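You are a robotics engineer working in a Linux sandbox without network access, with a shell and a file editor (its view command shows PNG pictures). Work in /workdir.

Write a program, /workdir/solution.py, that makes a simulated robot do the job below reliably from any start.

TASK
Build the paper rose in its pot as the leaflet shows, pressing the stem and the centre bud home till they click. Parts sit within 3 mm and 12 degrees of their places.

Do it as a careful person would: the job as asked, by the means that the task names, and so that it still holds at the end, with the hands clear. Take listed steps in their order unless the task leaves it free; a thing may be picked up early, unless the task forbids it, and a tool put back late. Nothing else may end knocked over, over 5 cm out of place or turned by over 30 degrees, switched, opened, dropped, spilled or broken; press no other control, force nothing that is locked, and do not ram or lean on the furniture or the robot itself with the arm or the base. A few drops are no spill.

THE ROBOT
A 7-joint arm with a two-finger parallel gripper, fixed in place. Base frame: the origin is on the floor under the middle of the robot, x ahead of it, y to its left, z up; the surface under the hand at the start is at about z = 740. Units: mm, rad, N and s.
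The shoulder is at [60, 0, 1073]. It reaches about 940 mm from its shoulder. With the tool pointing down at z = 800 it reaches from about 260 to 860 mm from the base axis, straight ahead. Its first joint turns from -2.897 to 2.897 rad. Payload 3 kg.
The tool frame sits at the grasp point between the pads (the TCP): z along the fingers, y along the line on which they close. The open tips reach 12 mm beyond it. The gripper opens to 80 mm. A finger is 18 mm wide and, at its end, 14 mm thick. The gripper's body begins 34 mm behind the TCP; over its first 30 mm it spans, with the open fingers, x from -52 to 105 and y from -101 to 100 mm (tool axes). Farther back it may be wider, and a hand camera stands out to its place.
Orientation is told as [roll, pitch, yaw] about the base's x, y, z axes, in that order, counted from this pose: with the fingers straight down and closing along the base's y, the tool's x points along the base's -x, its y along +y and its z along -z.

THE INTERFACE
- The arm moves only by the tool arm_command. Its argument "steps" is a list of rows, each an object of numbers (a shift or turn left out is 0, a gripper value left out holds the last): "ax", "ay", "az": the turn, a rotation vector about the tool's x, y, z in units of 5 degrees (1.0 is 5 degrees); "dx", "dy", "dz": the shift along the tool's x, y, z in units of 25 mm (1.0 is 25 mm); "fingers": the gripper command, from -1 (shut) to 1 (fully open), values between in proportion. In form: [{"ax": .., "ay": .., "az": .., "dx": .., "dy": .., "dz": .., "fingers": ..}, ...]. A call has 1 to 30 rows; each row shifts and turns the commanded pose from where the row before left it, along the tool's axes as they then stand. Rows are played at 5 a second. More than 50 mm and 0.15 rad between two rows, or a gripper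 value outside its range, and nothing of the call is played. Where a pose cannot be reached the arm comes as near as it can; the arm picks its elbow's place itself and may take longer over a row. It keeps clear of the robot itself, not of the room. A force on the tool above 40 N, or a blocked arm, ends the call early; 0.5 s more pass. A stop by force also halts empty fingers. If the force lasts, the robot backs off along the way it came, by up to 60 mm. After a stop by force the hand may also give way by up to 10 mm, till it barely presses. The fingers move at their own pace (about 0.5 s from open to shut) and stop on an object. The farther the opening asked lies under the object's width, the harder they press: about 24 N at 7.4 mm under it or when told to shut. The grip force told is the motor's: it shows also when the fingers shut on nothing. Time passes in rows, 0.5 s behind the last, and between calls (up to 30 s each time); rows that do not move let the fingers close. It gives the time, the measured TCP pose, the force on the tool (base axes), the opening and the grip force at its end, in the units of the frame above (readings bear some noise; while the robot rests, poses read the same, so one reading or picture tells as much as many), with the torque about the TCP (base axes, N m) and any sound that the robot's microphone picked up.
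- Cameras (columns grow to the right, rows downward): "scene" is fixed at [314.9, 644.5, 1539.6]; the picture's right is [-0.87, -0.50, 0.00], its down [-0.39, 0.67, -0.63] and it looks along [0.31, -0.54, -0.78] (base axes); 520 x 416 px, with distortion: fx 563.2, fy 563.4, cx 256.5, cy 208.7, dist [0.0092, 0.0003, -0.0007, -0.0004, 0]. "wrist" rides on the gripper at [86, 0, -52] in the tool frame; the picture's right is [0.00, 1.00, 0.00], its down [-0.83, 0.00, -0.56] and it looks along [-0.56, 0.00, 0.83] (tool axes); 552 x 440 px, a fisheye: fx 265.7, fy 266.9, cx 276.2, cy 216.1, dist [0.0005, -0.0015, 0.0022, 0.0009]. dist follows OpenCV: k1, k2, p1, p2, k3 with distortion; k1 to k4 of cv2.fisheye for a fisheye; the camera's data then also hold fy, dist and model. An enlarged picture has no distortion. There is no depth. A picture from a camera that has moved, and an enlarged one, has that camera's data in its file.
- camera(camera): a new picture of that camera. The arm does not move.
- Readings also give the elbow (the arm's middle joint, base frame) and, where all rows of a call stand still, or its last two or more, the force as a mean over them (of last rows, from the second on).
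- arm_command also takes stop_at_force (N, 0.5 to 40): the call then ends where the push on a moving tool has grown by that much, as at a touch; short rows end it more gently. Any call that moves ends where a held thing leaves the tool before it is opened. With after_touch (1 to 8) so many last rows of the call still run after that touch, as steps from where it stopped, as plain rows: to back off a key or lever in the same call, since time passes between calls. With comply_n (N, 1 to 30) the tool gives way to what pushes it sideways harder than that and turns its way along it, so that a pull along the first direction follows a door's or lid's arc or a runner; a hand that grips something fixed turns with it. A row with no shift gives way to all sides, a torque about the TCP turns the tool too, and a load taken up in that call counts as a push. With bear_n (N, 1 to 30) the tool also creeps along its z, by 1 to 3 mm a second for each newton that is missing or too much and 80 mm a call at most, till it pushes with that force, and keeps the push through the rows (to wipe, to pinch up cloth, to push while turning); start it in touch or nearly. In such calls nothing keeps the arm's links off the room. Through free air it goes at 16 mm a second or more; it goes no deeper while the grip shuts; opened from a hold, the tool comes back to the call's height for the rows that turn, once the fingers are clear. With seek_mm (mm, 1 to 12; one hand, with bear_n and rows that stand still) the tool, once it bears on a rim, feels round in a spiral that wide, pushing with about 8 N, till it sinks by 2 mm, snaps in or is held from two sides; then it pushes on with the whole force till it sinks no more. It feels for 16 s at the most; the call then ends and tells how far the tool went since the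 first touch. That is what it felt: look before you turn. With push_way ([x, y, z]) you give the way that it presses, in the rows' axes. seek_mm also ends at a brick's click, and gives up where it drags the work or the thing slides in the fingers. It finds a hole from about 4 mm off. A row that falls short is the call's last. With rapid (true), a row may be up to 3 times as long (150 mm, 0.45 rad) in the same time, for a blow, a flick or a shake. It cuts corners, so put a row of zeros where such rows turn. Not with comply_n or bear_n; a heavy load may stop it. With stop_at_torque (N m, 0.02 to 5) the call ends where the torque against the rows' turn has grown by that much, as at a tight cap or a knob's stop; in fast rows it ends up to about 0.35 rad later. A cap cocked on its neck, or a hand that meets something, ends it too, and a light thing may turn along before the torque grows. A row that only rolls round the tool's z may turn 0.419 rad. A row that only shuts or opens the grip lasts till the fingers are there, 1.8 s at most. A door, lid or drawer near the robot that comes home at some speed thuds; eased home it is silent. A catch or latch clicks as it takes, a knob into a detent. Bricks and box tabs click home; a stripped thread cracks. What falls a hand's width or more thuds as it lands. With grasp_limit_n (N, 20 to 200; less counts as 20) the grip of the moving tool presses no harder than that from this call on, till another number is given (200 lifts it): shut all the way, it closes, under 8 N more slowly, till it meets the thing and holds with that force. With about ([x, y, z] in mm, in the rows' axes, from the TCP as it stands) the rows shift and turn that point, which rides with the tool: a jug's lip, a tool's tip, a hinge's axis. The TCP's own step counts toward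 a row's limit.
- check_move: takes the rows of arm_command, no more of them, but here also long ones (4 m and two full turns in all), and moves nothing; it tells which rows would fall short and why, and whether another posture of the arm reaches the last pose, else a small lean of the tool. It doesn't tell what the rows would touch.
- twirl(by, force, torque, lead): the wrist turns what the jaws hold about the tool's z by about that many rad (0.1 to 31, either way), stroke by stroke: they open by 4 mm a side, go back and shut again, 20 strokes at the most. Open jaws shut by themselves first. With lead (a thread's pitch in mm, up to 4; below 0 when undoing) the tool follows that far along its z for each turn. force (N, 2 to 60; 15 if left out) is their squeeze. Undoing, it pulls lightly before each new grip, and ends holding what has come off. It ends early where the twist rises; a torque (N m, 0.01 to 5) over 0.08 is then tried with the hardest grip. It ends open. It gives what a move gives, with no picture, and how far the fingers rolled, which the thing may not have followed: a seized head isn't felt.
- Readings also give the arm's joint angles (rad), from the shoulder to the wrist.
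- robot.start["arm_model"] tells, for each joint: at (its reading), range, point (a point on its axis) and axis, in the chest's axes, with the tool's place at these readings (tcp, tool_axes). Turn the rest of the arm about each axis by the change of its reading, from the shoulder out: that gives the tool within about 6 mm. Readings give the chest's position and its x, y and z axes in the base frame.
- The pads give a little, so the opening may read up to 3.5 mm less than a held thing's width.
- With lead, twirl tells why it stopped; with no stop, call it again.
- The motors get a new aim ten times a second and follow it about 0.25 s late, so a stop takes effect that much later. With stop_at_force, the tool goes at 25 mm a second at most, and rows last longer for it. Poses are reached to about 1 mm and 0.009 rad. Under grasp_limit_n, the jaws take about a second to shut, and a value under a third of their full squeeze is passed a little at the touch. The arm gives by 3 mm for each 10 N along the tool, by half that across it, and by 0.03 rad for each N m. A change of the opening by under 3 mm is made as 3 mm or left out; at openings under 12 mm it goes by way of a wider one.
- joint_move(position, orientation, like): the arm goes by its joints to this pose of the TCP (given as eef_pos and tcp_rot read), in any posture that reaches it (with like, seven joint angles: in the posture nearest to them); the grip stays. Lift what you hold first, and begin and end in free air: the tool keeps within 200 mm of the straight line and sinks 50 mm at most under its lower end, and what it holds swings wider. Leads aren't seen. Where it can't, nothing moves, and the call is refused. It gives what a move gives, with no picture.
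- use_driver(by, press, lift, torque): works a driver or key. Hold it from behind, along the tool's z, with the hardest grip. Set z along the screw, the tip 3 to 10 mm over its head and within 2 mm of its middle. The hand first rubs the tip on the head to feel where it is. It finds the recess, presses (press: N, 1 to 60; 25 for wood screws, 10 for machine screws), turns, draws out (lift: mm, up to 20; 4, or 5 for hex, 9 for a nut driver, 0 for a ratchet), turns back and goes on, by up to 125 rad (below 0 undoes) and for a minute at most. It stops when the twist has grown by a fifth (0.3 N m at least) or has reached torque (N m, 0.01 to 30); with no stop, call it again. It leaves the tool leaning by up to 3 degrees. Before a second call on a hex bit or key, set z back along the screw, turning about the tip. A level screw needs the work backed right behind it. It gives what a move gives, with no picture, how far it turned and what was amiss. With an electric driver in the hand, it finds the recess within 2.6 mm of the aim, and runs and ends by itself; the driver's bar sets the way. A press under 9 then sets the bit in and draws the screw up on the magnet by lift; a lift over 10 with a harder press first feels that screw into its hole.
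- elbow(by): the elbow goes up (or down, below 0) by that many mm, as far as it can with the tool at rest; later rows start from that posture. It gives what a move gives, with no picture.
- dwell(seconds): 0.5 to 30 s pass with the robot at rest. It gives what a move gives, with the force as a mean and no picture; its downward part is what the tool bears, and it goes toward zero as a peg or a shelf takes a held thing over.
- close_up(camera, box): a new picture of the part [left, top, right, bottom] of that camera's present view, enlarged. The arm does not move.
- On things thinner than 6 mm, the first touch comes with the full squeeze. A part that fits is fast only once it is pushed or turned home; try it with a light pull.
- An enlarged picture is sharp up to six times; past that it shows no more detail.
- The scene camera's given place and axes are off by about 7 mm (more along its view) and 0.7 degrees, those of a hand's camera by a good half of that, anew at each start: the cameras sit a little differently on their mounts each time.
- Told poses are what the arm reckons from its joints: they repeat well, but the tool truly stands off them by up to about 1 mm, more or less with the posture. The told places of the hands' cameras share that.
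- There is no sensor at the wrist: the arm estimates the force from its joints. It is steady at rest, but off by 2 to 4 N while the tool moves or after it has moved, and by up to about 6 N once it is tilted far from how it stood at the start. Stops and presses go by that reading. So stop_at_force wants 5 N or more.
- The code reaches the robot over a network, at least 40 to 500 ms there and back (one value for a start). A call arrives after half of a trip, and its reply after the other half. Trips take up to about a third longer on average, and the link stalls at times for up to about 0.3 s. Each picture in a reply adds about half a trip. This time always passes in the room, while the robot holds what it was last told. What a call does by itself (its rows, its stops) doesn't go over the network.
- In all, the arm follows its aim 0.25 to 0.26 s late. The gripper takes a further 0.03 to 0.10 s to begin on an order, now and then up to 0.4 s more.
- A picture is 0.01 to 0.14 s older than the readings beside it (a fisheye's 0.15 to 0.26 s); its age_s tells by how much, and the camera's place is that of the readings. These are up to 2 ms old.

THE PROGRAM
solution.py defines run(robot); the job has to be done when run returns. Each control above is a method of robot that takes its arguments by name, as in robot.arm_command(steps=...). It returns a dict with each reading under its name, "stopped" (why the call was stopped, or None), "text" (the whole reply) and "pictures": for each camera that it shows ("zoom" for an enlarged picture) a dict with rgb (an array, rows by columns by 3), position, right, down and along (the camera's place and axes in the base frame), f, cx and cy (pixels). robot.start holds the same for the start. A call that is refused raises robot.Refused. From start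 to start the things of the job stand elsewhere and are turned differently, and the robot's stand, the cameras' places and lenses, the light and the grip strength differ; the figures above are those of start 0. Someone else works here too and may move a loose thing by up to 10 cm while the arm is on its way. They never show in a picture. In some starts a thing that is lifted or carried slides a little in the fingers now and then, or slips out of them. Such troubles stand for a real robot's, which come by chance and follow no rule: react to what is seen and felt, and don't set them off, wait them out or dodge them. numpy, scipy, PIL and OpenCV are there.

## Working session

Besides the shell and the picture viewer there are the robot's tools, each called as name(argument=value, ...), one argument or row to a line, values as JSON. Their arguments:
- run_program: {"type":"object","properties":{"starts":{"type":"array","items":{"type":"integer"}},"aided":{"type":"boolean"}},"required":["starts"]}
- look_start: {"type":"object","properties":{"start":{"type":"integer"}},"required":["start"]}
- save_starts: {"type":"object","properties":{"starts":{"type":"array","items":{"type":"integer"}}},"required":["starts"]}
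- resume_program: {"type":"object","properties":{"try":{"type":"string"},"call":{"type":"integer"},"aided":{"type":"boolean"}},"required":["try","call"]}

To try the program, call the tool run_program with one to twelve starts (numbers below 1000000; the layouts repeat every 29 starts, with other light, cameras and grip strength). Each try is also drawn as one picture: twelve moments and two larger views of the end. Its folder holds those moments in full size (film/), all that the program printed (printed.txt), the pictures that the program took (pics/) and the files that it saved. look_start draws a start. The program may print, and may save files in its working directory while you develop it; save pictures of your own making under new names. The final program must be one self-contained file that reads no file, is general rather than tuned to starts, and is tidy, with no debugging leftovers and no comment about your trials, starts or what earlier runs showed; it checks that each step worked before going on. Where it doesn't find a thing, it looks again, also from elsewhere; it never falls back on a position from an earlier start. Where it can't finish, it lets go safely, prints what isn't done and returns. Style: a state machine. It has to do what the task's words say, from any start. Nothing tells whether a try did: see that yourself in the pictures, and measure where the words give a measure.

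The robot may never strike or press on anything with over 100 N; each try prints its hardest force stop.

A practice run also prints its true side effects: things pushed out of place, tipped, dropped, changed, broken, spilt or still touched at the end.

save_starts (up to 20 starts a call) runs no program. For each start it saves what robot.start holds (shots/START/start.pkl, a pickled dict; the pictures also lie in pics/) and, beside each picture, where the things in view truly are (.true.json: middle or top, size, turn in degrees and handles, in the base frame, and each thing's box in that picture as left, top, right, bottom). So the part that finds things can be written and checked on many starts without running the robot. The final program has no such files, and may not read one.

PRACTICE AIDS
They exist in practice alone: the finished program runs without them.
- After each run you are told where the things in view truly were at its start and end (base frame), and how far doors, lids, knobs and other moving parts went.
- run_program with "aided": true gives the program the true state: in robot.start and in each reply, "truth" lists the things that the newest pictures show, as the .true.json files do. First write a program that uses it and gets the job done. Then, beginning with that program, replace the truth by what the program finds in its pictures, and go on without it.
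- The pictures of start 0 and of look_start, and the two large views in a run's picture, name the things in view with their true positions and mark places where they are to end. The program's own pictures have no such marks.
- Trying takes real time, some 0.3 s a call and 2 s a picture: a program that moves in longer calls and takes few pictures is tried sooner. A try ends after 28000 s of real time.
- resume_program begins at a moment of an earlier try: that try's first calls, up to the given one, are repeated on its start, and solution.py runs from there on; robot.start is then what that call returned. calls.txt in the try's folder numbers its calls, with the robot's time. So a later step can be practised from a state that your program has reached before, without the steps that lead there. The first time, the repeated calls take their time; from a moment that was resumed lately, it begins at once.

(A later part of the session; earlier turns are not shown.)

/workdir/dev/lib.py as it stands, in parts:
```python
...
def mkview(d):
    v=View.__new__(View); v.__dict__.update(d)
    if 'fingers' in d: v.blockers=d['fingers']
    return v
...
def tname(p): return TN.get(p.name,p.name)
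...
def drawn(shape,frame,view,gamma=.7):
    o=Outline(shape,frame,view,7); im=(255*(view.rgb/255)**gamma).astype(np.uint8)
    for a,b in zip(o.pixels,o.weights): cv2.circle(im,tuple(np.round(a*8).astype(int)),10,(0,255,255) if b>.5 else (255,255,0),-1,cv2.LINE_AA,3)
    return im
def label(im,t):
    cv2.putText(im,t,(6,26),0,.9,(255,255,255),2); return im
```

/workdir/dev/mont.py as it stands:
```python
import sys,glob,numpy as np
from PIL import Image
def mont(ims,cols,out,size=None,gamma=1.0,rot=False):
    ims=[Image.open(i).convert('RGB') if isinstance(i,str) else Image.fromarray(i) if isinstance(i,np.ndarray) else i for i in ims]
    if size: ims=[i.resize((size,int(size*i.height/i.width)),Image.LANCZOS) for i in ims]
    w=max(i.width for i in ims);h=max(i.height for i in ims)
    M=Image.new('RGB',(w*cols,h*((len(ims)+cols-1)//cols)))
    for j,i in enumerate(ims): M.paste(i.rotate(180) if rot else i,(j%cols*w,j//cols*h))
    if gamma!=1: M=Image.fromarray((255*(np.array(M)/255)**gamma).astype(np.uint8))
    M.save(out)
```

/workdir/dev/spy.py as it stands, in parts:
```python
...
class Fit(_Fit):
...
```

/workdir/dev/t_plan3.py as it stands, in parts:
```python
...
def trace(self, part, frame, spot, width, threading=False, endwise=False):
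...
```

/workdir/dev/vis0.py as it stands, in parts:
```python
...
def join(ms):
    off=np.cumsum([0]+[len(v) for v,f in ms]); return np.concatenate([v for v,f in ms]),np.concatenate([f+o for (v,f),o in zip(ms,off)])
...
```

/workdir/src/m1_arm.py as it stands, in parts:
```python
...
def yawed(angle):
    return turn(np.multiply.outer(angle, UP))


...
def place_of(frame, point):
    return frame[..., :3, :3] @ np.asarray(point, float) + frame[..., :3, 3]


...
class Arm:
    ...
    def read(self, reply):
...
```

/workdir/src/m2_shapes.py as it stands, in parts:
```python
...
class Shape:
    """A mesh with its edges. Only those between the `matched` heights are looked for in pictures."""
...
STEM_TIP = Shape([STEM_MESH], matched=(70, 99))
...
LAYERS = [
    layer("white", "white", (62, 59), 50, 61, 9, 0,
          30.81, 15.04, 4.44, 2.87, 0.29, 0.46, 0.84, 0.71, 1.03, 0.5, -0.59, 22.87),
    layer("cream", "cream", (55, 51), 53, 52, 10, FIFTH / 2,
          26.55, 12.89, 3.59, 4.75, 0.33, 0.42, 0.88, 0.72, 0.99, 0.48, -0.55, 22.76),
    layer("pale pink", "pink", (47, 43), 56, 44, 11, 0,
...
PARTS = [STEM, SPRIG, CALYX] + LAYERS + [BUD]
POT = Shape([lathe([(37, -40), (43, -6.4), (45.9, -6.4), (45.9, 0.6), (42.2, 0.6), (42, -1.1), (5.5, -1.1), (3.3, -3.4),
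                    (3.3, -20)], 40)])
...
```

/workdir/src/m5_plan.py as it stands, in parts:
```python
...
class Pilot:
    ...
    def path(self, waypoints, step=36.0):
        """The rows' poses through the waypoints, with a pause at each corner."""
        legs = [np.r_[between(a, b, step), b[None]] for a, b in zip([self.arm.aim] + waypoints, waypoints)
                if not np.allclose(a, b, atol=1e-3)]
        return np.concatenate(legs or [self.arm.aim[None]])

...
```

View /tmp/m.png

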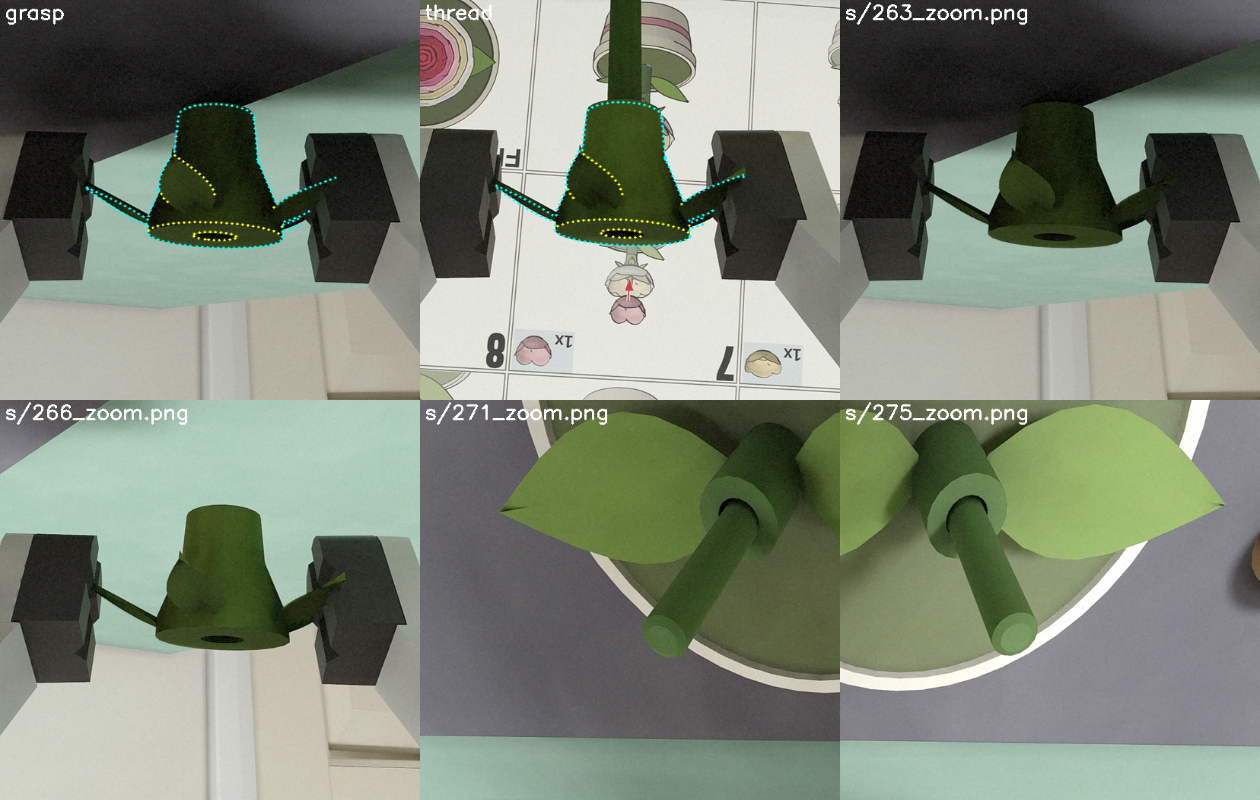

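```bash
cd /workdir && echo 9; grep -n "white" runs/025_start9/trace.txt | head -12 | cut -c1-260; echo 10; grep -A1 -B1 "calyx" runs/025_start10/trace.txt | cut -c1-240 | head -40; grep -B3 "turned in" runs/025_start10/trace.txt | cut -c1-330; echo 11; grep -A0 "centr" runs/025_start11/trace.txt | cut -c1-200 | head -24; echo 20; sed -n 16,44p runs/025_start20/trace.txt | cut -c1-220
```

```text
9
39:242 t283 locate white cpu1.4 w43.6 tilt-0 [whi q0.71 0.9,-0.5,-0.6 -8,-8,-18] 
40:250 t290 reach white cpu1.0 w69.3 tilt-0 [whi q0.79 -0.4,0.3,-0.5 -0,1,-1] 
41:255 t301 grasp white cpu0.2 w55.4 tilt-0 [whi q0.64 -1.6,0.2,0.8 -1,-0,-1] 
42:264 t302 inspect white cpu0.2 w55.4 tilt-0 [whi q0.67 -0.8,0.3,0.4 -0,-1,-1] 
43:266 t311 aim white cpu0.6 w55.4 tilt+1 [tip q0.91 -0.1,0.0,0.1 -0,0,0] 
46:275 t324 thread white cpu0.4 w54.1 tilt+0 [whi q0.65 -0.2,-0.1,0.2 -0,-0,0] [whi q0.63 -0.8,0.0,0.4 -1,-0,0] 
47:286 t327 release white cpu0.0 w62.0 tilt+0  
48:288 t333 verify white cpu5.6 w62.0 tilt+0 [whi q0.44 -0.2,0.4,-0.7 4,1,0] [whi q0.44 -0.2,0.4,-0.7 3,1,-12] [whi q0.37 -0.3,0.5,-0.7 3,1,-9] [whi q0.31 -0.3,0.1,1.2 1,0,1] [whi q0.33 -0.1,0.1,-0.3 0,-0,13] [whi q0.44 -0.2,0.4,-0.6 4,1,12] [whi q0.44 -0.2,0.
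49:296 t340 recover white cpu0.0 w62.0 tilt+0  
50:297 t351 survey white cpu0.5 w62.0 tilt+15  
51:309 t360 locate white cpu0.3 w62.0 tilt+0  SETBACK it is not where it was expected
52:317 t362 recover white cpu0.0 w62.0 tilt+0  
10
330 t355 verify leaf  cpu0.4 w20.2 tilt-0 [lea q0.95 -0.4,-0.1,-1.2 0,0,0] 
338 t362 locate calyx cpu1.1 w20.2 tilt-0 [cal q0.97 0.1,0.7,-0.7 28,-0,4] 
346 t367 reach calyx cpu0.8 w47.2 tilt-0 [cal q0.97 -0.6,0.2,-0.5 0,0,-0] 
351 t380 grasp calyx cpu0.1 w35.8 tilt-0 [cal q0.92 -1.0,0.2,1.0 0,-1,0] 
362 t381 inspect calyx cpu0.1 w35.8 tilt-0 [cal q0.92 0.0,0.1,0.4 0,-1,0] 
      call 367 {} z872.4 ['stopped in row 5: the held thing left the tool; the commanded pose is now the measured one']
364 t383 aim calyx cpu0.4 w11.8 tilt+0  SETBACK a move ended early: stopped in row 5: the held thing left the tool; the commanded pose is now the measured one
367 t385 recover calyx cpu0.0 w0.0 tilt+0  
369 t396 survey calyx cpu0.5 w0.0 tilt+15  
381 t404 locate calyx cpu1.3 w0.0 tilt-0 [cal q0.96 0.1,-0.3,-0.9 5,19,-9] 
389 t410 reach calyx cpu0.6 w47.4 tilt-18 [cal q0.99 -0.7,-0.0,-0.4 -0,-0,0] 
394 t420 grasp calyx cpu0.1 w34.8 tilt-18 [cal q0.95 -2.1,-0.2,0.9 3,2,5] 
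403 t422 inspect calyx cpu0.1 w34.8 tilt-18 [cal q0.95 -1.0,-0.2,0.2 3,0,6] 
      call 408 {} z939.9 ['heard: thud', 'stopped in row 8: the held thing left the tool; the commanded pose is now the measured one']
405 t425 aim calyx cpu0.4 w14.5 tilt+35  SETBACK a move ended early: stopped in row 8: the held thing left the tool; the commanded pose is now the measured one
408 t427 recover calyx cpu0.0 w0.0 tilt+35  
410 t438 survey calyx cpu0.6 w0.0 tilt+15  
422 t446 locate calyx cpu1.1 w0.0 tilt-0 [cal q0.95 0.4,-0.3,-2.8 -26,3,-12] 
430 t452 reach calyx cpu0.4 w47.1 tilt+14 [cal q0.98 -0.6,-0.1,-0.4 -0,0,-0] 
435 t465 grasp calyx cpu0.1 w30.9 tilt+14 [cal q0.93 -2.8,0.7,-1.2 5,2,10] 
447 t466 inspect calyx cpu0.9 w30.9 tilt+14 [cal q0.56 -2.7,2.0,-1.5 -3,-4,-1] [cal q0.61 -1.3,2.3,-2.4 -5,-1,-4] [cal q0.60 -1.3,1.6,-1.6 1,-1,5] [cal q0.55 -1.4,1.9,-2.4 -1,4,2] [cal q0.72 -3.5,2.6,-0.4 5,-6,7] [cal q0.53 -1.6,2.0,-1.9 -1
449 t474 aim calyx cpu0.5 w30.8 tilt+39 [tip q0.84 -0.8,-0.1,-0.1 -0,0,-0] 
      feel False [ 0.3  0.1 -7. ]
      feel False [ -0.1  -0.1 -41.1]
458 t492 thread calyx cpu0.4 w30.8 tilt+45 [cal q0.92 -1.2,-0.8,0.6 7,-4,9] [cal q0.94 -0.2,-0.2,0.1 1,-1,1] 
474 t494 release calyx cpu0.0 w38.8 tilt+45  
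476 t503 verify calyx cpu0.4 w38.8 tilt-0 [cal q0.88 -0.2,0.0,-0.8 0,-0,-0] 
484 t509 locate white cpu1.5 w38.8 tilt+0 [whi q0.79 0.1,-0.0,0.2 -0,-0,-1] 
702 t734 grasp deep  cpu0.2 w33.1 tilt-10 [dee q0.77 -1.1,0.5,1.3 -1,-1,-1] 
714 t735 inspect deep  cpu0.2 w33.1 tilt-10 [dee q0.76 -0.5,0.3,0.9 -1,-1,0] 
716 t743 aim deep  cpu0.5 w32.6 tilt-9 [tip q0.90 -0.1,0.2,0.1 -0,0,0] 
725 t746 thread deep  cpu1.1 w32.6 tilt-9 [dee q0.54 0.4,-0.6,-0.4 -2,0,3] [dee q0.57 0.4,-0.4,0.5 -2,-1,5] [dee q0.57 -0.5,-0.4,0.0 -0,-2,3] [dee q0.49 0.8,-0.1,1.1 -0,-1,4] [dee q0.70 -1.7,-0.7,0.2 -3,-2,1] SETBACK it has turned in the hand
11
103 t128 locate centr cpu1.1 w13.3 tilt+0 [cen q0.91 -0.1,0.4,0.3 -1,-2,-2] 
--
527 t622 locate centr cpu0.6 w32.5 tilt+0 [cen q0.90 -0.2,0.5,0.4 -1,-3,-2] 
535 t630 reach centr cpu0.5 w26.5 tilt+37 [cen q0.95 0.1,-0.0,-0.2 -0,-0,1] 
540 t642 grasp centr cpu0.1 w15.6 tilt+37 [cen q0.98 0.9,0.3,-0.0 -0,-1,1] 
549 t643 inspect centr cpu0.1 w15.6 tilt+37 [cen q0.99 0.9,0.4,-0.1 -0,-1,1] 
551 t656 aim centr cpu1.8 w15.6 tilt-48 [tip q0.00 0.0,0.0,0.0 0,0,0] [ros q0.64 -0.0,0.2,-0.3 -0,-0,0] 
--
560 t675 thread centr cpu0.4 w15.6 tilt-48 [cen q0.99 -0.2,-0.0,0.2 -0,-0,-0] [cen q0.98 0.0,0.2,0.0 -0,1,1] 
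576 t678 release centr cpu0.0 w23.4 tilt-48  
--
578 t691 press centr cpu0.0 w40.0 tilt-0  
585 t698 verify centr cpu0.8 w40.0 tilt+0 [cen q0.59 -0.3,0.8,0.1 1,-0,-0] [cen q0.64 -0.2,0.7,-0.7 -2,-0,3] [cen q0.74 0.5,-0.4,5.5 -1,0,2] 
593 t704 reach centr cpu1.3 w24.4 tilt+1 [cen q0.75 -0.7,0.1,-0.0 0,1,0] 
598 t714 grasp centr cpu0.0 w25.0 tilt+1  SETBACK the fingers did not close on it as they should
605 t717 recover centr cpu0.0 w25.0 tilt+1  
607 t729 survey centr cpu0.5 w25.0 tilt+8  
619 t741 locate centr cpu0.3 w25.0 tilt+15  SETBACK it is not where it was expected
627 t744 recover centr cpu0.0 w25.0 tilt+15  
628 t759 survey centr cpu0.5 w25.0 tilt+8  
640 t770 locate centr cpu0.3 w25.0 tilt+15  SETBACK it is not where it was expected
648 t772 recover centr cpu0.0 w25.0 tilt+15  
649 t788 find_board centr cpu0.7 w25.0 tilt+15  
662 t813 calibrate centr cpu10.6 w25.0 tilt+0 [pot q0.63 -0.6,-0.1,-0.0 -0,-0,0] 
20
100 t102 verify stem cpu0.3 w13.3 tilt-0 [tip q0.92 0.3,0.3,-0.7 0,0,-0] 
108 t109 locate centr cpu1.9 w13.3 tilt+0 [cen q0.91 -0.1,0.3,-0.9 -5,-7,-1] 
116 t117 locate leaf  cpu1.9 w13.3 tilt+0 [lea q0.80 0.8,-0.1,-2.1 -5,18,-4] 
124 t129 reach leaf  cpu0.6 w21.1 tilt+35 [lea q0.92 1.6,0.4,0.1 0,0,-0] 
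130 t141 grasp leaf  cpu0.1 w12.9 tilt+35 [lea q0.86 -0.6,0.6,0.4 0,0,0] 
141 t142 inspect leaf  cpu0.1 w12.9 tilt+35 [lea q0.89 -0.2,0.6,0.0 0,0,0] 
143 t154 aim leaf  cpu1.5 w12.9 tilt-75 [tip q0.94 0.1,-1.3,-0.2 -0,-0,0] 
      feel False [-0.1  0.  -8.1]
      feel False [ -0.6   0.2 -62.6]
152 t170 thread leaf  cpu0.3 w12.9 tilt-75 [lea q0.91 -0.0,-0.1,0.1 -0,-0,-0] [lea q0.92 0.1,-0.0,-0.0 -0,-0,-0] 
165 t173 release leaf  cpu0.1 w20.7 tilt-75  
167 t182 verify leaf  cpu0.4 w20.7 tilt-0 [lea q0.90 1.0,-0.5,1.0 -0,0,-0] 
175 t182 reach leaf  cpu2.6 w20.7 tilt-0  SETBACK no grip is in reach
175 t186 recover leaf  cpu0.0 w20.7 tilt-0  
      check: would fall short: row 7, 8 (row 7: joint 1 at its end (1 is at the shoulder); short by 26.0 mm and 0.035 rad; another posture of the arm reaches the last pose)
176 t207 survey leaf  cpu1.3 w20.7 tilt+8  
201 t207 locate leaf  cpu0.0 w20.7 tilt+8  
201 t215 verify leaf  cpu1.2 w20.7 tilt-0 [lea q0.23 -0.5,0.4,-1.1 -1,0,-2] [lea q0.22 -0.3,0.1,-0.6 -2,-0,-1] [lea q0.20 -0.2,-0.0,-1.6 -1,-0,4] [lea q0.23 0.0,0.3,-0.8 -1,-1,3] [lea q0.19 0.1,0.4,-0.8 -1,-1,-5] [lea q0
209 t215 reach leaf  cpu1.9 w20.7 tilt-0  SETBACK no grip is in reach
209 t219 recover leaf  cpu0.0 w20.7 tilt-0  
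210 t241 survey leaf  cpu1.3 w20.7 tilt+15  
234 t249 locate leaf  cpu1.1 w20.7 tilt+0 [lea q0.90 -0.2,2.8,-11.3 -2,9,9] 
242 t249 reach leaf  cpu2.5 w20.7 tilt+0  SETBACK no grip is in reach
242 t253 recover leaf  cpu0.0 w20.7 tilt+0  
      check: would fall short: row 7 (row 7: joint 1 at its end (1 is at the shoulder); short by 17.0 mm and 0.052 rad; another posture of the arm reaches the last pose)
243 t264 find_board leaf  cpu0.7 w20.7 tilt+15  
257 t281 calibrate leaf  cpu3.8 w20.7 tilt-0 [pot q0.62 0.5,2.2,-0.0 -0,-0,-0] 
      check: would fall short: row 6, 7 (row 6: joint 1 at its end (1 is at the shoulder); short by 6.0 mm and 0.0 rad; another posture of the arm reaches the last pose)
277 t306 survey leaf  cpu1.3 w20.7 tilt+15  
```

```bash
cd /workdir/dev && cat > jplot.py <<'E'
import sys,pickle,glob,numpy as np,cv2
from scipy.spatial.transform import Rotation as R
rows=[]
for d in sorted(sum([glob.glob('/workdir/runs/%s'%r) for r in sys.argv[1:]],[])):
    J=pickle.load(open(d+'/joints.pkl','rb')); im=np.full((220,1400,3),255,np.uint8); n=J[-1][0]
    for v in (-3,-2,-1,0,1,2,3): cv2.line(im,(0,int(110-v*32)),(1400,int(110-v*32)),(210,210,210))
    cols=[(0,0,0),(0,0,255),(0,160,0),(200,200,200),(255,0,0),(0,200,255),(255,200,255)]
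    for k in range(7):
        p=np.array([(c*1400/n,110-q[k]*32) for c,q,_,_ in J]).astype(np.int32); cv2.polylines(im,[p],False,cols[k],1,cv2.LINE_AA)
    cv2.putText(im,d[-12:]+' n=%d'%n,(5,14),0,.5,(0,0,0)); rows.append(im)
cv2.imwrite('/tmp/m.png',np.vstack(rows))
E
python jplot.py '025_start1[014]' 025_start20 025_start9
```

```text
(no output)
```

View /tmp/m.png

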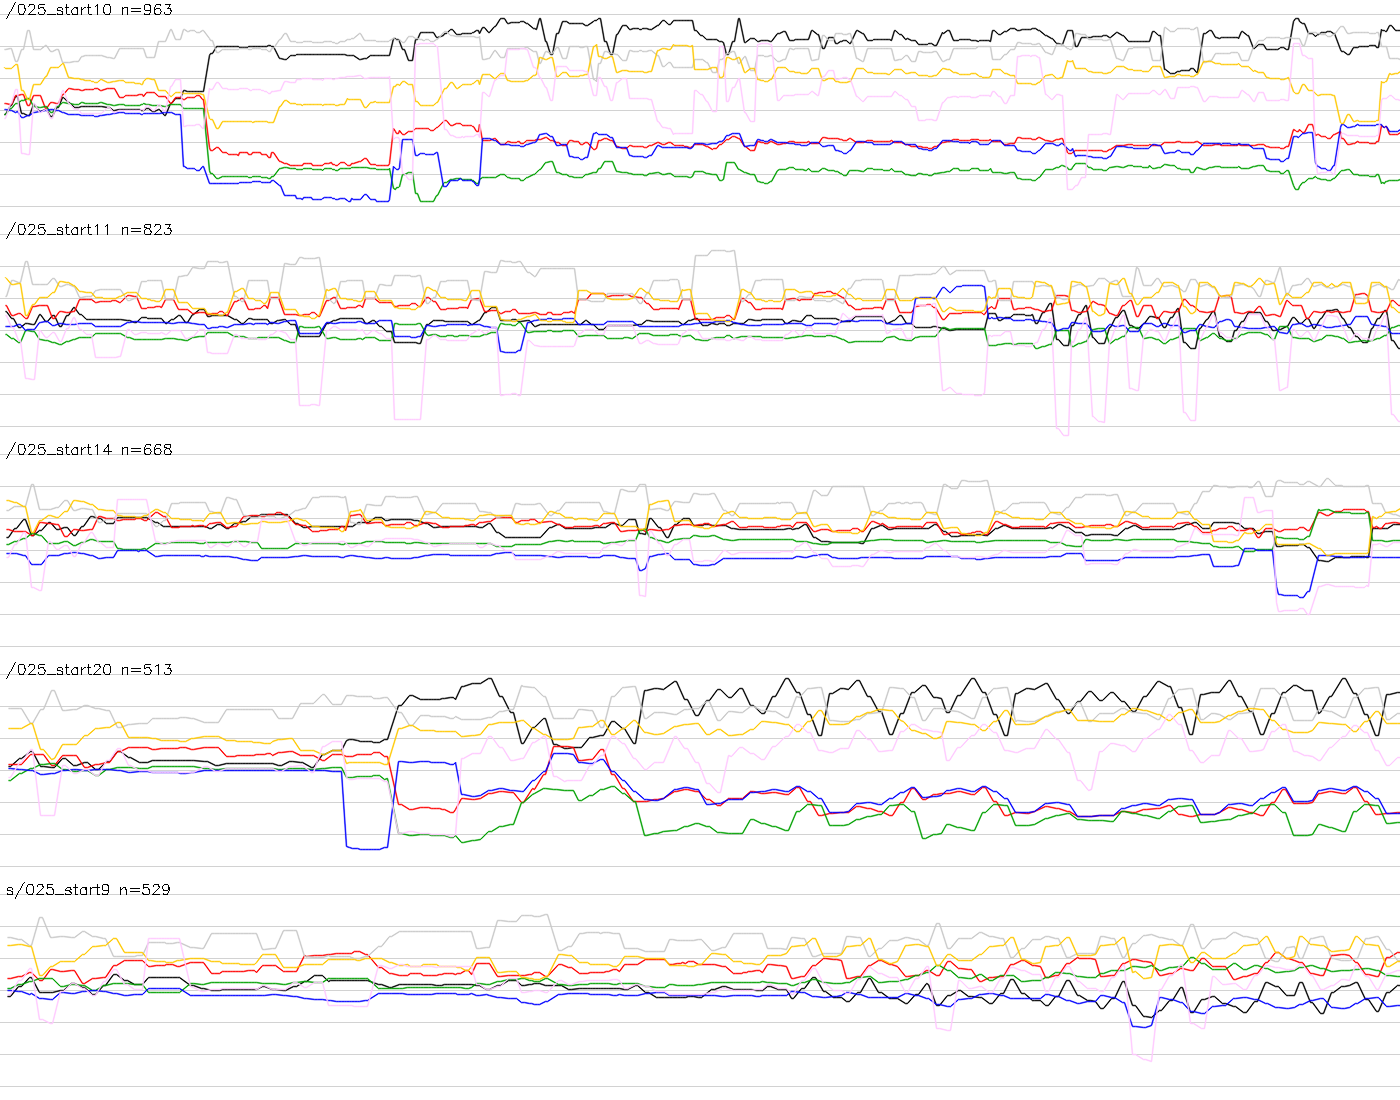

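```bash
cd /workdir && grep -h "CALYX = " -A3 runs/023_start9/solution.py | cut -c1-200; grep -h "if part is CALYX" -A1 runs/023_start9/solution.py; for d in runs/022_start* runs/023_start*; do echo -n "${d#runs/} "; grep -E "(grasp|inspect|aim|thread) calyx" $d/trace.txt | head -8 | sed -E 's/^[0-9]+ t[0-9]+ (.)[a-z]+ calyx cpu[0-9.]+ /\1 /; s/\[tip[^]]*\]//; s/\[cal //g; s/SETBACK.*/SB/; s/q0\.[0-9]+ //g' | cut -c1-70 | tr '\n' '|'; echo; done | cut -c1-330
```

```text
CALYX = Part("calyx", Shape(around(leaf(9, 21.26, 18.64, 12.95, 0.26, 4, 0.85, 7), 5)
                            + [tube([(6.56, 0), (7, 7.63), (10.46, 16.72), (10.46, 19.7)])]),
             "green", (39, 35), 30, 41, (5.5, 0, 14), 5, FIFTH)
LAYERS = [
    if part is CALYX:
        turns = np.arange(5) * FIFTH
022_start0 g w38.7 tilt+5  |i w38.7 tilt+5 -1.7,0.1,0.7 -1,-1,0] |a w38.7 tilt+6  |t w38.7 tilt+6 -0.3,-0.0,0.2 -0,-0,0] -0.0,-0.0,-0.3 -0,-3,0] |
022_start2 g w38.6 tilt+10  |i w38.6 tilt+10 -1.4,0.8,0.7 2,-0,1] |a w38.6 tilt+10  SB|i w38.6 tilt+10 -0.2,-0.0,0.1 0,0,0] |a w38.6 tilt+10  SB|i w38.6 tilt+10 -0.1,-0.0,0.1 0,-0,0] |a w38.6 tilt+10  SB|g w38.6 tilt+0  |
022_start3 g w38.7 tilt+0  |i w38.7 tilt+0 -1.9,0.6,1.0 -0,-1,1] |a w38.7 tilt+1  |t w38.7 tilt+7 -0.5,0.0,0.3 0,-0,-0] 0.2,-0.0,-0.7 0,-6,0] 0.1,0.0,-0.|i w38.7 tilt+7 0.1,-0.0,-0.0 0,-0,0] |a w38.7 tilt+24  |t w38.7 tilt+25 0.1,-0.0,-0.1 -0,0,-0] 0.0,-0.0,-0.0 0,0,0] |
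022_start4 g w38.8 tilt-0  |i w38.8 tilt-0 -2.3,0.1,0.5 -2,-1,1] |a w38.8 tilt+2  |t w38.5 tilt+2 -0.6,-0.0,0.4 0,-0,-0] -0.1,-0.0,-0.1 -0,-2,0] |
022_start5 g w38.6 tilt+0  |i w38.6 tilt+0 -1.3,-0.4,1.1 0,-1,0] |a w38.6 tilt+1  |t w38.6 tilt+9 -0.5,0.0,0.3 0,-0,-0] 0.1,-0.0,-0.9 -0,-8,-0] 0.1,0.0,-|i w38.6 tilt+9 0.1,0.0,-0.1 -0,-0,-0] |a w38.6 tilt+23  |t w38.6 tilt+23 0.2,-0.0,-0.2 0,0,0] 0.0,-0.0,0.0 -0,-0,-0] |
022_start6 g w38.6 tilt-0  |i w38.6 tilt-0 -1.9,1.1,1.3 -0,-1,0] |a w38.6 tilt+0  |t w38.6 tilt+0 -1.0,0.1,0.5 -0,-0,-0] -0.1,-0.0,-0.2 0,-3,0] |
022_start7 g w38.8 tilt+0  |i w38.8 tilt-0 -1.9,-0.2,1.2 -1,-1,0] |a w38.8 tilt+1  |t w38.8 tilt+3 -0.5,-0.1,0.8 -2,-0,-0] -0.1,0.0,-0.2 -0,-2,0] |
022_start8 g w38.9 tilt-0  |i w38.9 tilt-0 -1.9,0.5,1.0 -1,-1,1] |a w38.9 tilt+1  |t w38.9 tilt+1 -0.6,0.1,0.4 0,0,-0] -0.2,0.0,-0.2 0,-3,0] |
023_start10 g w38.8 tilt+0 -1.3,-0.7,0.4 -1,-1,0] |i w38.8 tilt+0 -0.6,-0.6,-0.0 -1,-1,0] |a w38.8 tilt+1  |t w34.9 tilt+8 0.5,-1.6,-0.1 -1,1,-1] 1.8,-1.1,1.0 1,-0,4] 2.0,-1.5,-2|
023_start11 g w38.7 tilt+0 -2.3,-0.0,0.4 -1,-1,0] |i w38.7 tilt+0 -1.7,-0.0,-0.0 -1,-1,0] |a w38.7 tilt+0  |t w38.7 tilt+1 -0.5,0.0,0.3 0,-0,0] -0.1,0.0,0.0 0,-0,0] |
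023_start12 g w38.6 tilt-10 -1.7,0.5,1.0 -0,-1,1] |i w38.6 tilt-10 -0.6,0.5,0.3 0,-1,1] |a w38.6 tilt-9  |t w38.6 tilt-9 -0.3,0.0,0.2 -0,0,0] -0.1,-0.0,0.0 -0,-0,-0] |
023_start13 g w38.5 tilt+0 -1.8,-0.2,1.0 1,-1,-1] |i w38.5 tilt-0 -0.7,-0.2,0.3 1,-1,-1] |a w38.5 tilt+1  |t w38.5 tilt+1 -0.2,0.0,0.2 0,-0,-0] -0.0,-0.0,-0.1 -0,-1,-0] |
023_start14 g w38.8 tilt-0 -0.8,-0.0,0.8 -2,-1,-1] |i w38.8 tilt-0 -0.3,-0.0,0.4 -2,-1,-1] |a w38.8 tilt+2  |t w38.8 tilt+2 -0.2,-0.0,0.1 -0,-0,0] -0.0,-0.0,0.0 -0,0,-0] |
023_start15 g w38.9 tilt-10 -1.2,-0.5,0.9 1,-0,0] |i w38.9 tilt-10 -0.4,-0.4,0.3 2,0,0] |a w38.9 tilt-10  |t w38.9 tilt-10 -0.2,0.0,0.2 0,-0,0] -0.0,-0.0,0.0 -0,0,-0] |
023_start16 g w37.4 tilt-20 -3.6,0.7,2.0 -1,-2,0] |i w37.4 tilt-20 -3.2,0.7,1.8 -1,-2,-0] |a w37.4 tilt-18  |t w37.4 tilt+2 -1.2,0.0,0.7 -0,0,-0] 0.0,0.0,-1.0 0,-7,0] 0.2,-0.0,-0.|i w37.4 tilt+2 0.2,-0.0,-0.1 -0,0,-0] |a w37.4 tilt+24  |t w37.4 tilt+24 0.1,0.0,-0.1 0,0,-0] 1.5,-0.1,-1.2 -0,-13,0] 1.5,-0.1,|i w37.4 tilt+24 0.3,-0
023_start9 g w38.0 tilt-0 -2.3,-0.9,0.7 1,-1,-1] |i w38.0 tilt-0 -2.6,-1.1,0.8 1,-1,-1] |a w38.0 tilt+1  |t w36.3 tilt+1 0.3,1.5,-0.1 1,1,1] 1.4,1.2,1.4 0,-2,-5] 0.7,1.5,-1.9 2|i w36.3 tilt+1 0.7,0.0,-0.6 0,-1,1] 1.0,0.1,-0.3 -0,2,-1] -0.2,0.0,-0.|a w36.3 tilt-5  |t w23.8 tilt+3 -0.0,0.0,0.2 -1,-1,-4] -0.2,-0.1,1.4 -1,4,-9] SB|g
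```

```bash
cd /workdir/dev && cat > t_slide.py <<'E'
from lib import *
for d in sorted(sum([glob.glob('/workdir/runs/%s_start*/log.pkl'%r) for r in sys.argv[1:]],[])):
    L=pickle.load(open(d,'rb')); o=[]; ref=None
    for e in L:
        p=next(p for p in PARTS if p.name==e['part'])
        if e['state'] in('grasp','inspect','thread') and e['fits']:
            f=e['fits'][0]; t=f['truth'].get(tname(p))
            if not t: continue
            c=place_of(inv(f['tool']),t['centre'])
            if e['state']=='grasp': ref=c; w=e['width']
            elif ref is not None:
                if norm(c-ref)>2 or w-e['width']>.8: o.append('%s/%s %s dw%.1f'%(p.name[:4],e['state'][0],(c-ref).round(),e['width']-w))
                ref=c; w=e['width']
    print(d.split('/')[3],'; '.join(o))
E
python t_slide.py 022 023 025 | cut -c1-260
```

```text
022_start0 
022_start2 
022_start3 
022_start4 
022_start5 
022_start6 
022_start7 
022_start8 
023_start10 stem/i [-2.  0. 15.] dw0.0; caly/t [-1. -1.  1.] dw-3.9
023_start11 
023_start12 
023_start13 
023_start14 
023_start15 
023_start16 caly/i [-1.  1. -7.] dw0.0; caly/i [ 1. -0. -3.] dw0.0
023_start9 caly/t [1. 2. 0.] dw-1.7; caly/t [0. 0. 0.] dw-12.5
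025_start10 leaf/t [3. 1. 1.] dw-0.2; caly/i [-2.  1.  2.] dw0.0; cent/t [-2.  1.  5.] dw-0.1
025_start11 
025_start14 
025_start16 
025_start20 leaf/t [ 2. -1.  1.] dw0.0
025_start9 whit/t [-0. -0. -0.] dw-1.3
```

```bash
cd /workdir/dev && cat > show.py <<'E'
"""show.py RUN STATE PART [n]: the best fit of the n-th such state, drawn."""
from lib import *
ims=[]
for a in sys.argv[1:]:
    r,st,pn,*n=a.split(':'); L=pickle.load(open('/workdir/runs/%s/log.pkl'%r,'rb'))
    e=[e for e in L if e['state']==st and e['part'].startswith(pn) and e['fits']][int(n[0]) if n else 0]
    f=max(e['fits'],key=lambda f:f['q']) if len(n)<2 else e['fits'][int(n[1])]
    sh={**{p.name:p.shape for p in PARTS},'tip':STEM_TIP,'pot':POT}[f['shape']]
    for v in f['views']: ims.append(cv2.resize(label(drawn(sh,f['frame'],mkview(v)),'%s q%.2f'%(st,f['q'])),(480,440),interpolation=cv2.INTER_AREA))
while len(ims)%3 and len(ims)>3: ims.append(ims[0]*0)
cv2.imwrite('/tmp/m.png',np.vstack([np.hstack(ims[i:i+3]) for i in range(0,len(ims),3)])[...,::-1])
E
python show.py 025_start9:verify:white 025_start9:inspect:white 025_start11:verify:cen 025_start10:thread:deep; for p in white cream pale deep red centr; do echo $p $(grep -h "verify $p" ../runs/02[235]*/trace.txt | python -c "
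import sys,re
print(sorted(max(float(x) for x in re.findall(r' q(\S+)',l)) for l in sys.stdin))"); done
```

```text
white [0.44, 0.54, 0.58, 0.7, 0.71, 0.71, 0.72, 0.72, 0.73, 0.73, 0.73, 0.74, 0.75, 0.77, 0.78, 0.79, 0.79, 0.8]
cream [0.61, 0.68, 0.69, 0.75, 0.76, 0.76, 0.77, 0.77, 0.78, 0.78, 0.79, 0.79, 0.8, 0.8, 0.82, 0.83]
pale [0.74, 0.8, 0.8, 0.81, 0.81, 0.81, 0.81, 0.82, 0.82, 0.83, 0.83, 0.83, 0.84, 0.84, 0.84, 0.85]
deep [0.75, 0.78, 0.78, 0.79, 0.79, 0.79, 0.8, 0.8, 0.8, 0.81, 0.81, 0.81, 0.82, 0.82, 0.82, 0.83]
red [0.77, 0.79, 0.8, 0.8, 0.8, 0.81, 0.81, 0.81, 0.82, 0.82, 0.82, 0.83, 0.83, 0.83, 0.84, 0.84]
centr [0.61, 0.64, 0.64, 0.67, 0.69, 0.74, 0.74, 0.74, 0.78, 0.8, 0.81, 0.84, 0.85, 0.86, 0.86, 0.88]
```

View /tmp/m.png

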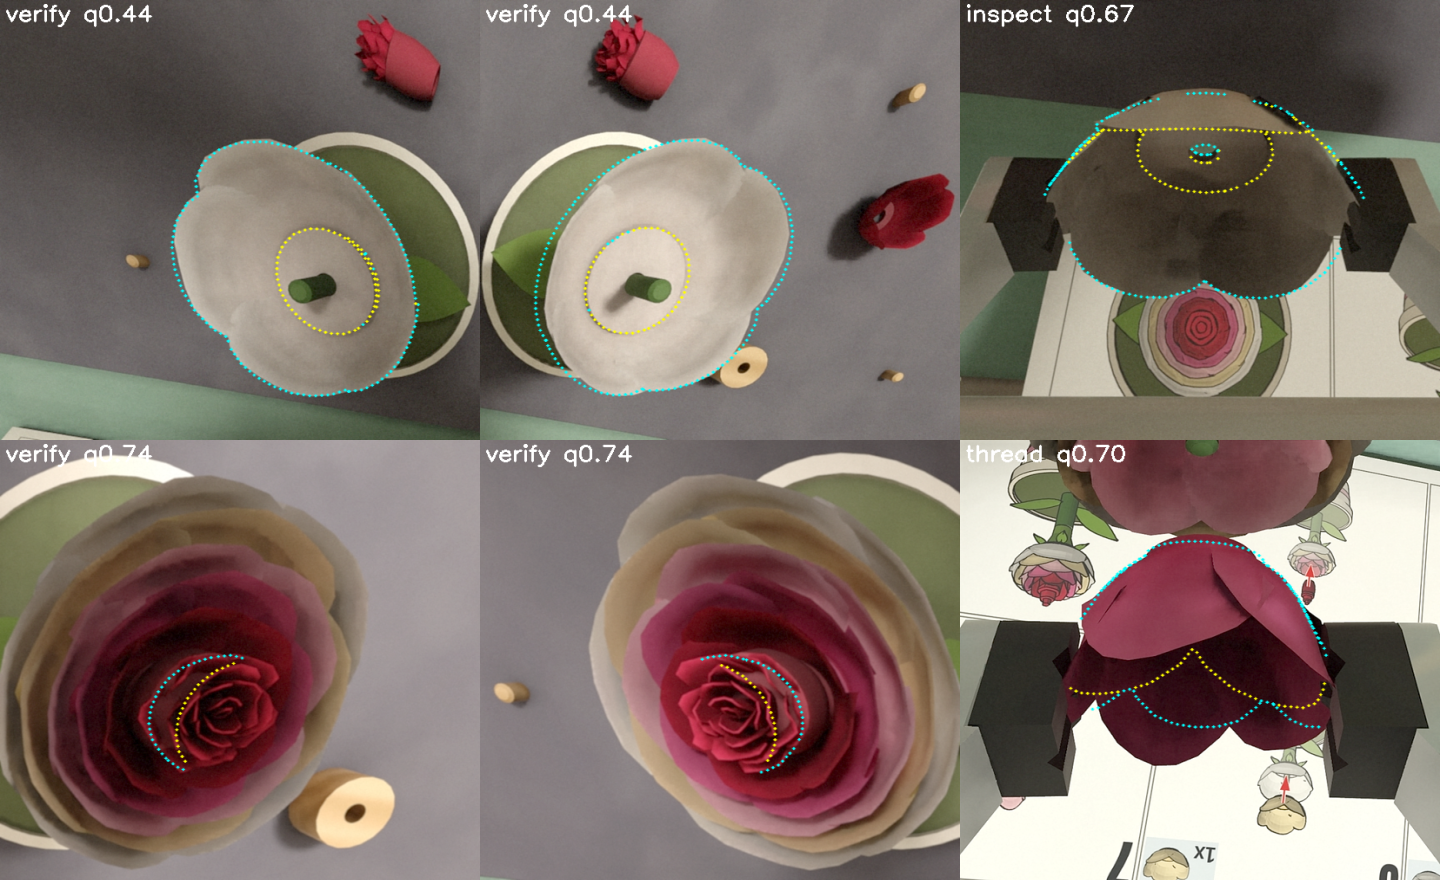

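```bash
cd /workdir/dev && for d in ../runs/02[235]*; do python - $d <<'E'
import sys,re
t=open(sys.argv[1]+'/trace.txt').read(); o=[]
for p in ('white','cream','pale ','deep ','red p'):
    w=re.findall(r'(?:grasp|thread) %s cpu\S+ w(\S+)'%p,t); q=re.findall(r'verify %s .*'%p,t)
    if q: o.append('%s q%.2f'%('/'.join(w[:2]),max(float(x) for x in re.findall(r' q(\S+)',q[0]))))
if o: print(sys.argv[1][8:],' | '.join(o))
E
done; python - <<'E'
from lib import *
L=pickle.load(open('/workdir/runs/025_start9/log.pkl','rb'))
for e in L:
    if e['part'].startswith('white') and e['call']<300: print(e['state'],{k:v for k,v in e['truth']['white petal layer'].items() if k not in('name','box')})
E
```

```text
022_start0 56.2/56.2 q0.79 | 47.6/47.6 q0.77 | 41.1/41.1 q0.84 | 33.0/32.8 q0.81 | 24.7/24.7 q0.84
022_start2 56.1/56.1 q0.74 | 49.2/49.2 q0.76 | 40.9/40.9 q0.80 | 33.0/33.0 q0.75 | 24.4/24.4 q0.80
022_start3 54.3/54.3 q0.58 | 48.9/48.9 q0.80 | 40.5/40.5 q0.85 | 33.0/32.7 q0.79 | 24.9/24.9 q0.80
022_start4 56.3/56.3 q0.73 | 48.6/48.6 q0.80 | 41.3/41.3 q0.83 | 32.9/32.9 q0.79 | 24.5/24.5 q0.83
022_start5 56.4/56.4 q0.75 | 49.0/49.0 q0.77 | 39.9/39.9 q0.82 | 32.2/32.2 q0.80 | 24.9/24.8 q0.77
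022_start6 57.0/57.0 q0.78 | 47.8/47.5 q0.76 | 40.8/40.8 q0.80 | 32.7/32.7 q0.80 | 24.8/24.8 q0.82
022_start7 53.6/53.6 q0.54 | 48.8/48.8 q0.79 | 41.2/41.2 q0.81 | 33.2/33.2 q0.78 | 24.4/24.2 q0.84
022_start8 55.8/55.8 q0.77 | 49.0/49.0 q0.79 | 40.3/40.3 q0.84 | 33.1/33.1 q0.78 | 24.5/24.5 q0.81
023_start11 56.4/56.4 q0.71
023_start12 56.2/56.2 q0.73 | 48.0/47.8 q0.78 | 40.8/40.8 q0.82 | 32.8/32.8 q0.81 | 24.4/24.4 q0.82
023_start13 55.8/55.8 q0.73 | 47.9/47.9 q0.68 | 40.8/40.8 q0.84 | 32.4/32.4 q0.81 | 24.4/24.4 q0.81
023_start14 57.0/57.0 q0.72 | 48.8/48.8 q0.82 | 41.0/41.0 q0.83 | 32.1/32.1 q0.82 | 24.9/24.9 q0.83
023_start15 57.5/57.3 q0.79 | 48.3/48.1 q0.78 | 41.2/41.2 q0.81 | 32.3/32.3 q0.83 | 25.0/25.0 q0.81
023_start16 56.5/56.2 q0.70 | 46.4/46.4 q0.61 | 40.0/40.0 q0.74 | 32.0/32.0 q0.80 | 24.8/24.8 q0.83
025_start10 56.2/56.1 q0.80 | 47.0/46.5 q0.69 | 41.1/41.1 q0.83 | 33.1/32.6 q0.82 | 24.5/24.5 q0.82
025_start11 56.2/56.2 q0.71 | 48.1/47.8 q0.75 | 40.8/40.8 q0.81 | 32.2/32.2 q0.79 | 24.4/24.4 q0.80
025_start14 57.2/57.2 q0.72 | 47.9/47.7 q0.83 | 41.0/41.0 q0.81 | 32.5/32.3 q0.82 | 24.9/24.9 q0.79
025_start9 55.4/54.1 q0.44
locate {'centre': [758.0, -63.0, 760.0], 'size': [60.0, 60.0, 22.0], 'yaw': -28.0, 'tilt': 0, 'foot_top_z': [749.0, 771.0]}
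reach {'centre': [758.0, -63.0, 760.0], 'size': [60.0, 60.0, 22.0], 'yaw': -28.0, 'tilt': 0, 'foot_top_z': [749.0, 771.0]}
grasp {'centre': [758.0, -63.0, 805.0], 'size': [60.0, 60.0, 22.0], 'yaw': -28.0, 'tilt': 0, 'foot_top_z': [794.0, 816.0]}
inspect {'centre': [758.0, -63.0, 805.0], 'size': [60.0, 60.0, 22.0], 'yaw': -28.0, 'tilt': 0, 'foot_top_z': [794.0, 816.0]}
aim {'centre': [769.0, 210.0, 928.0], 'size': [60.0, 60.0, 22.0], 'yaw': -18.0, 'tilt': 0, 'foot_top_z': [917.0, 939.0]}
thread {'centre': [707.0, 140.0, 863.0], 'size': [60.0, 60.0, 22.0], 'yaw': -18.0, 'tilt': 0, 'foot_top_z': [852.0, 874.0]}
release {'centre': [707.0, 140.0, 860.0], 'size': [60.0, 60.0, 22.0], 'yaw': -18.0, 'tilt': 0, 'foot_top_z': [849.0, 871.0]}
verify {'centre': [707.0, 140.0, 860.0], 'size': [60.0, 60.0, 22.0], 'yaw': -18.0, 'tilt': 0, 'foot_top_z': [849.0, 871.0]}
recover {'centre': [707.0, 140.0, 860.0], 'size': [60.0, 60.0, 22.0], 'yaw': -18.0, 'tilt': 0, 'foot_top_z': [849.0, 871.0]}
survey {'centre': [707.0, 140.0, 860.0], 'size': [60.0, 60.0, 22.0], 'yaw': -18.0, 'tilt': 0, 'foot_top_z': [849.0, 871.0]}
```

```bash
cd /workdir/dev && cat > /tmp/a.py <<'E'
import sys; sys.path.insert(0,'/workdir/dev')
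from lib import *
W=LAYERS[0]; ims=[]
for r in ('025_start9','022_start7','022_start0'):
    L=pickle.load(open('/workdir/runs/%s/log.pkl'%r,'rb'))
    for st in ('locate','verify'):
        e=[e for e in L if e['state']==st and e['part'].startswith('white')][0]; f=max(e['fits'],key=lambda f:f['q'])
        vs=[mkview(v) for v in f['views']]
        # anisotropic scale scan
        best=[]
        for a in np.arange(0,180,20):
          for s in (1,.98,.96,.94,.92):
            if s==1 and a: continue
            R=yawed(rad(a)); sh=Shape([(W.shape.corners@(R@np.diag([s,1,1])@R.T),W.shape.triangles)])
            best.append((round(Fit(sh,f['frame'],vs,[1,1,1,.06,.06,.1],0,2,spreads=(8,6,4,3,2)).quality,2),a,s))
        print(r,st,'%.2f'%f['q'],sorted(best)[-3:])
        if st=='verify': ims.append(cv2.resize(vs[1].rgb,(480,440),interpolation=cv2.INTER_AREA))
cv2.imwrite('/tmp/m.png',np.hstack(ims)[...,::-1])
E
OMP_NUM_THREADS=1 python /tmp/a.py | sed 's/np.float64//g; s/np.int64//g'
```

```text
025_start9 locate 0.71 [((0.66), (100), 0.98), ((0.7), (120), 0.98), ((0.72), (0), 1)]
025_start9 verify 0.44 [((0.67), (40), 0.96), ((0.72), (60), 0.94), ((0.76), (60), 0.96)]
022_start7 locate 0.74 [((0.65), (120), 0.98), ((0.65), (140), 0.98), ((0.75), (0), 1)]
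022_start7 verify 0.54 [((0.72), (140), 0.98), ((0.74), (120), 0.96), ((0.75), (140), 0.96)]
022_start0 locate 0.78 [((0.69), (120), 0.98), ((0.71), (140), 0.98), ((0.78), (0), 1)]
022_start0 verify 0.79 [((0.72), (40), 0.98), ((0.72), (160), 0.98), ((0.79), (0), 1)]
```

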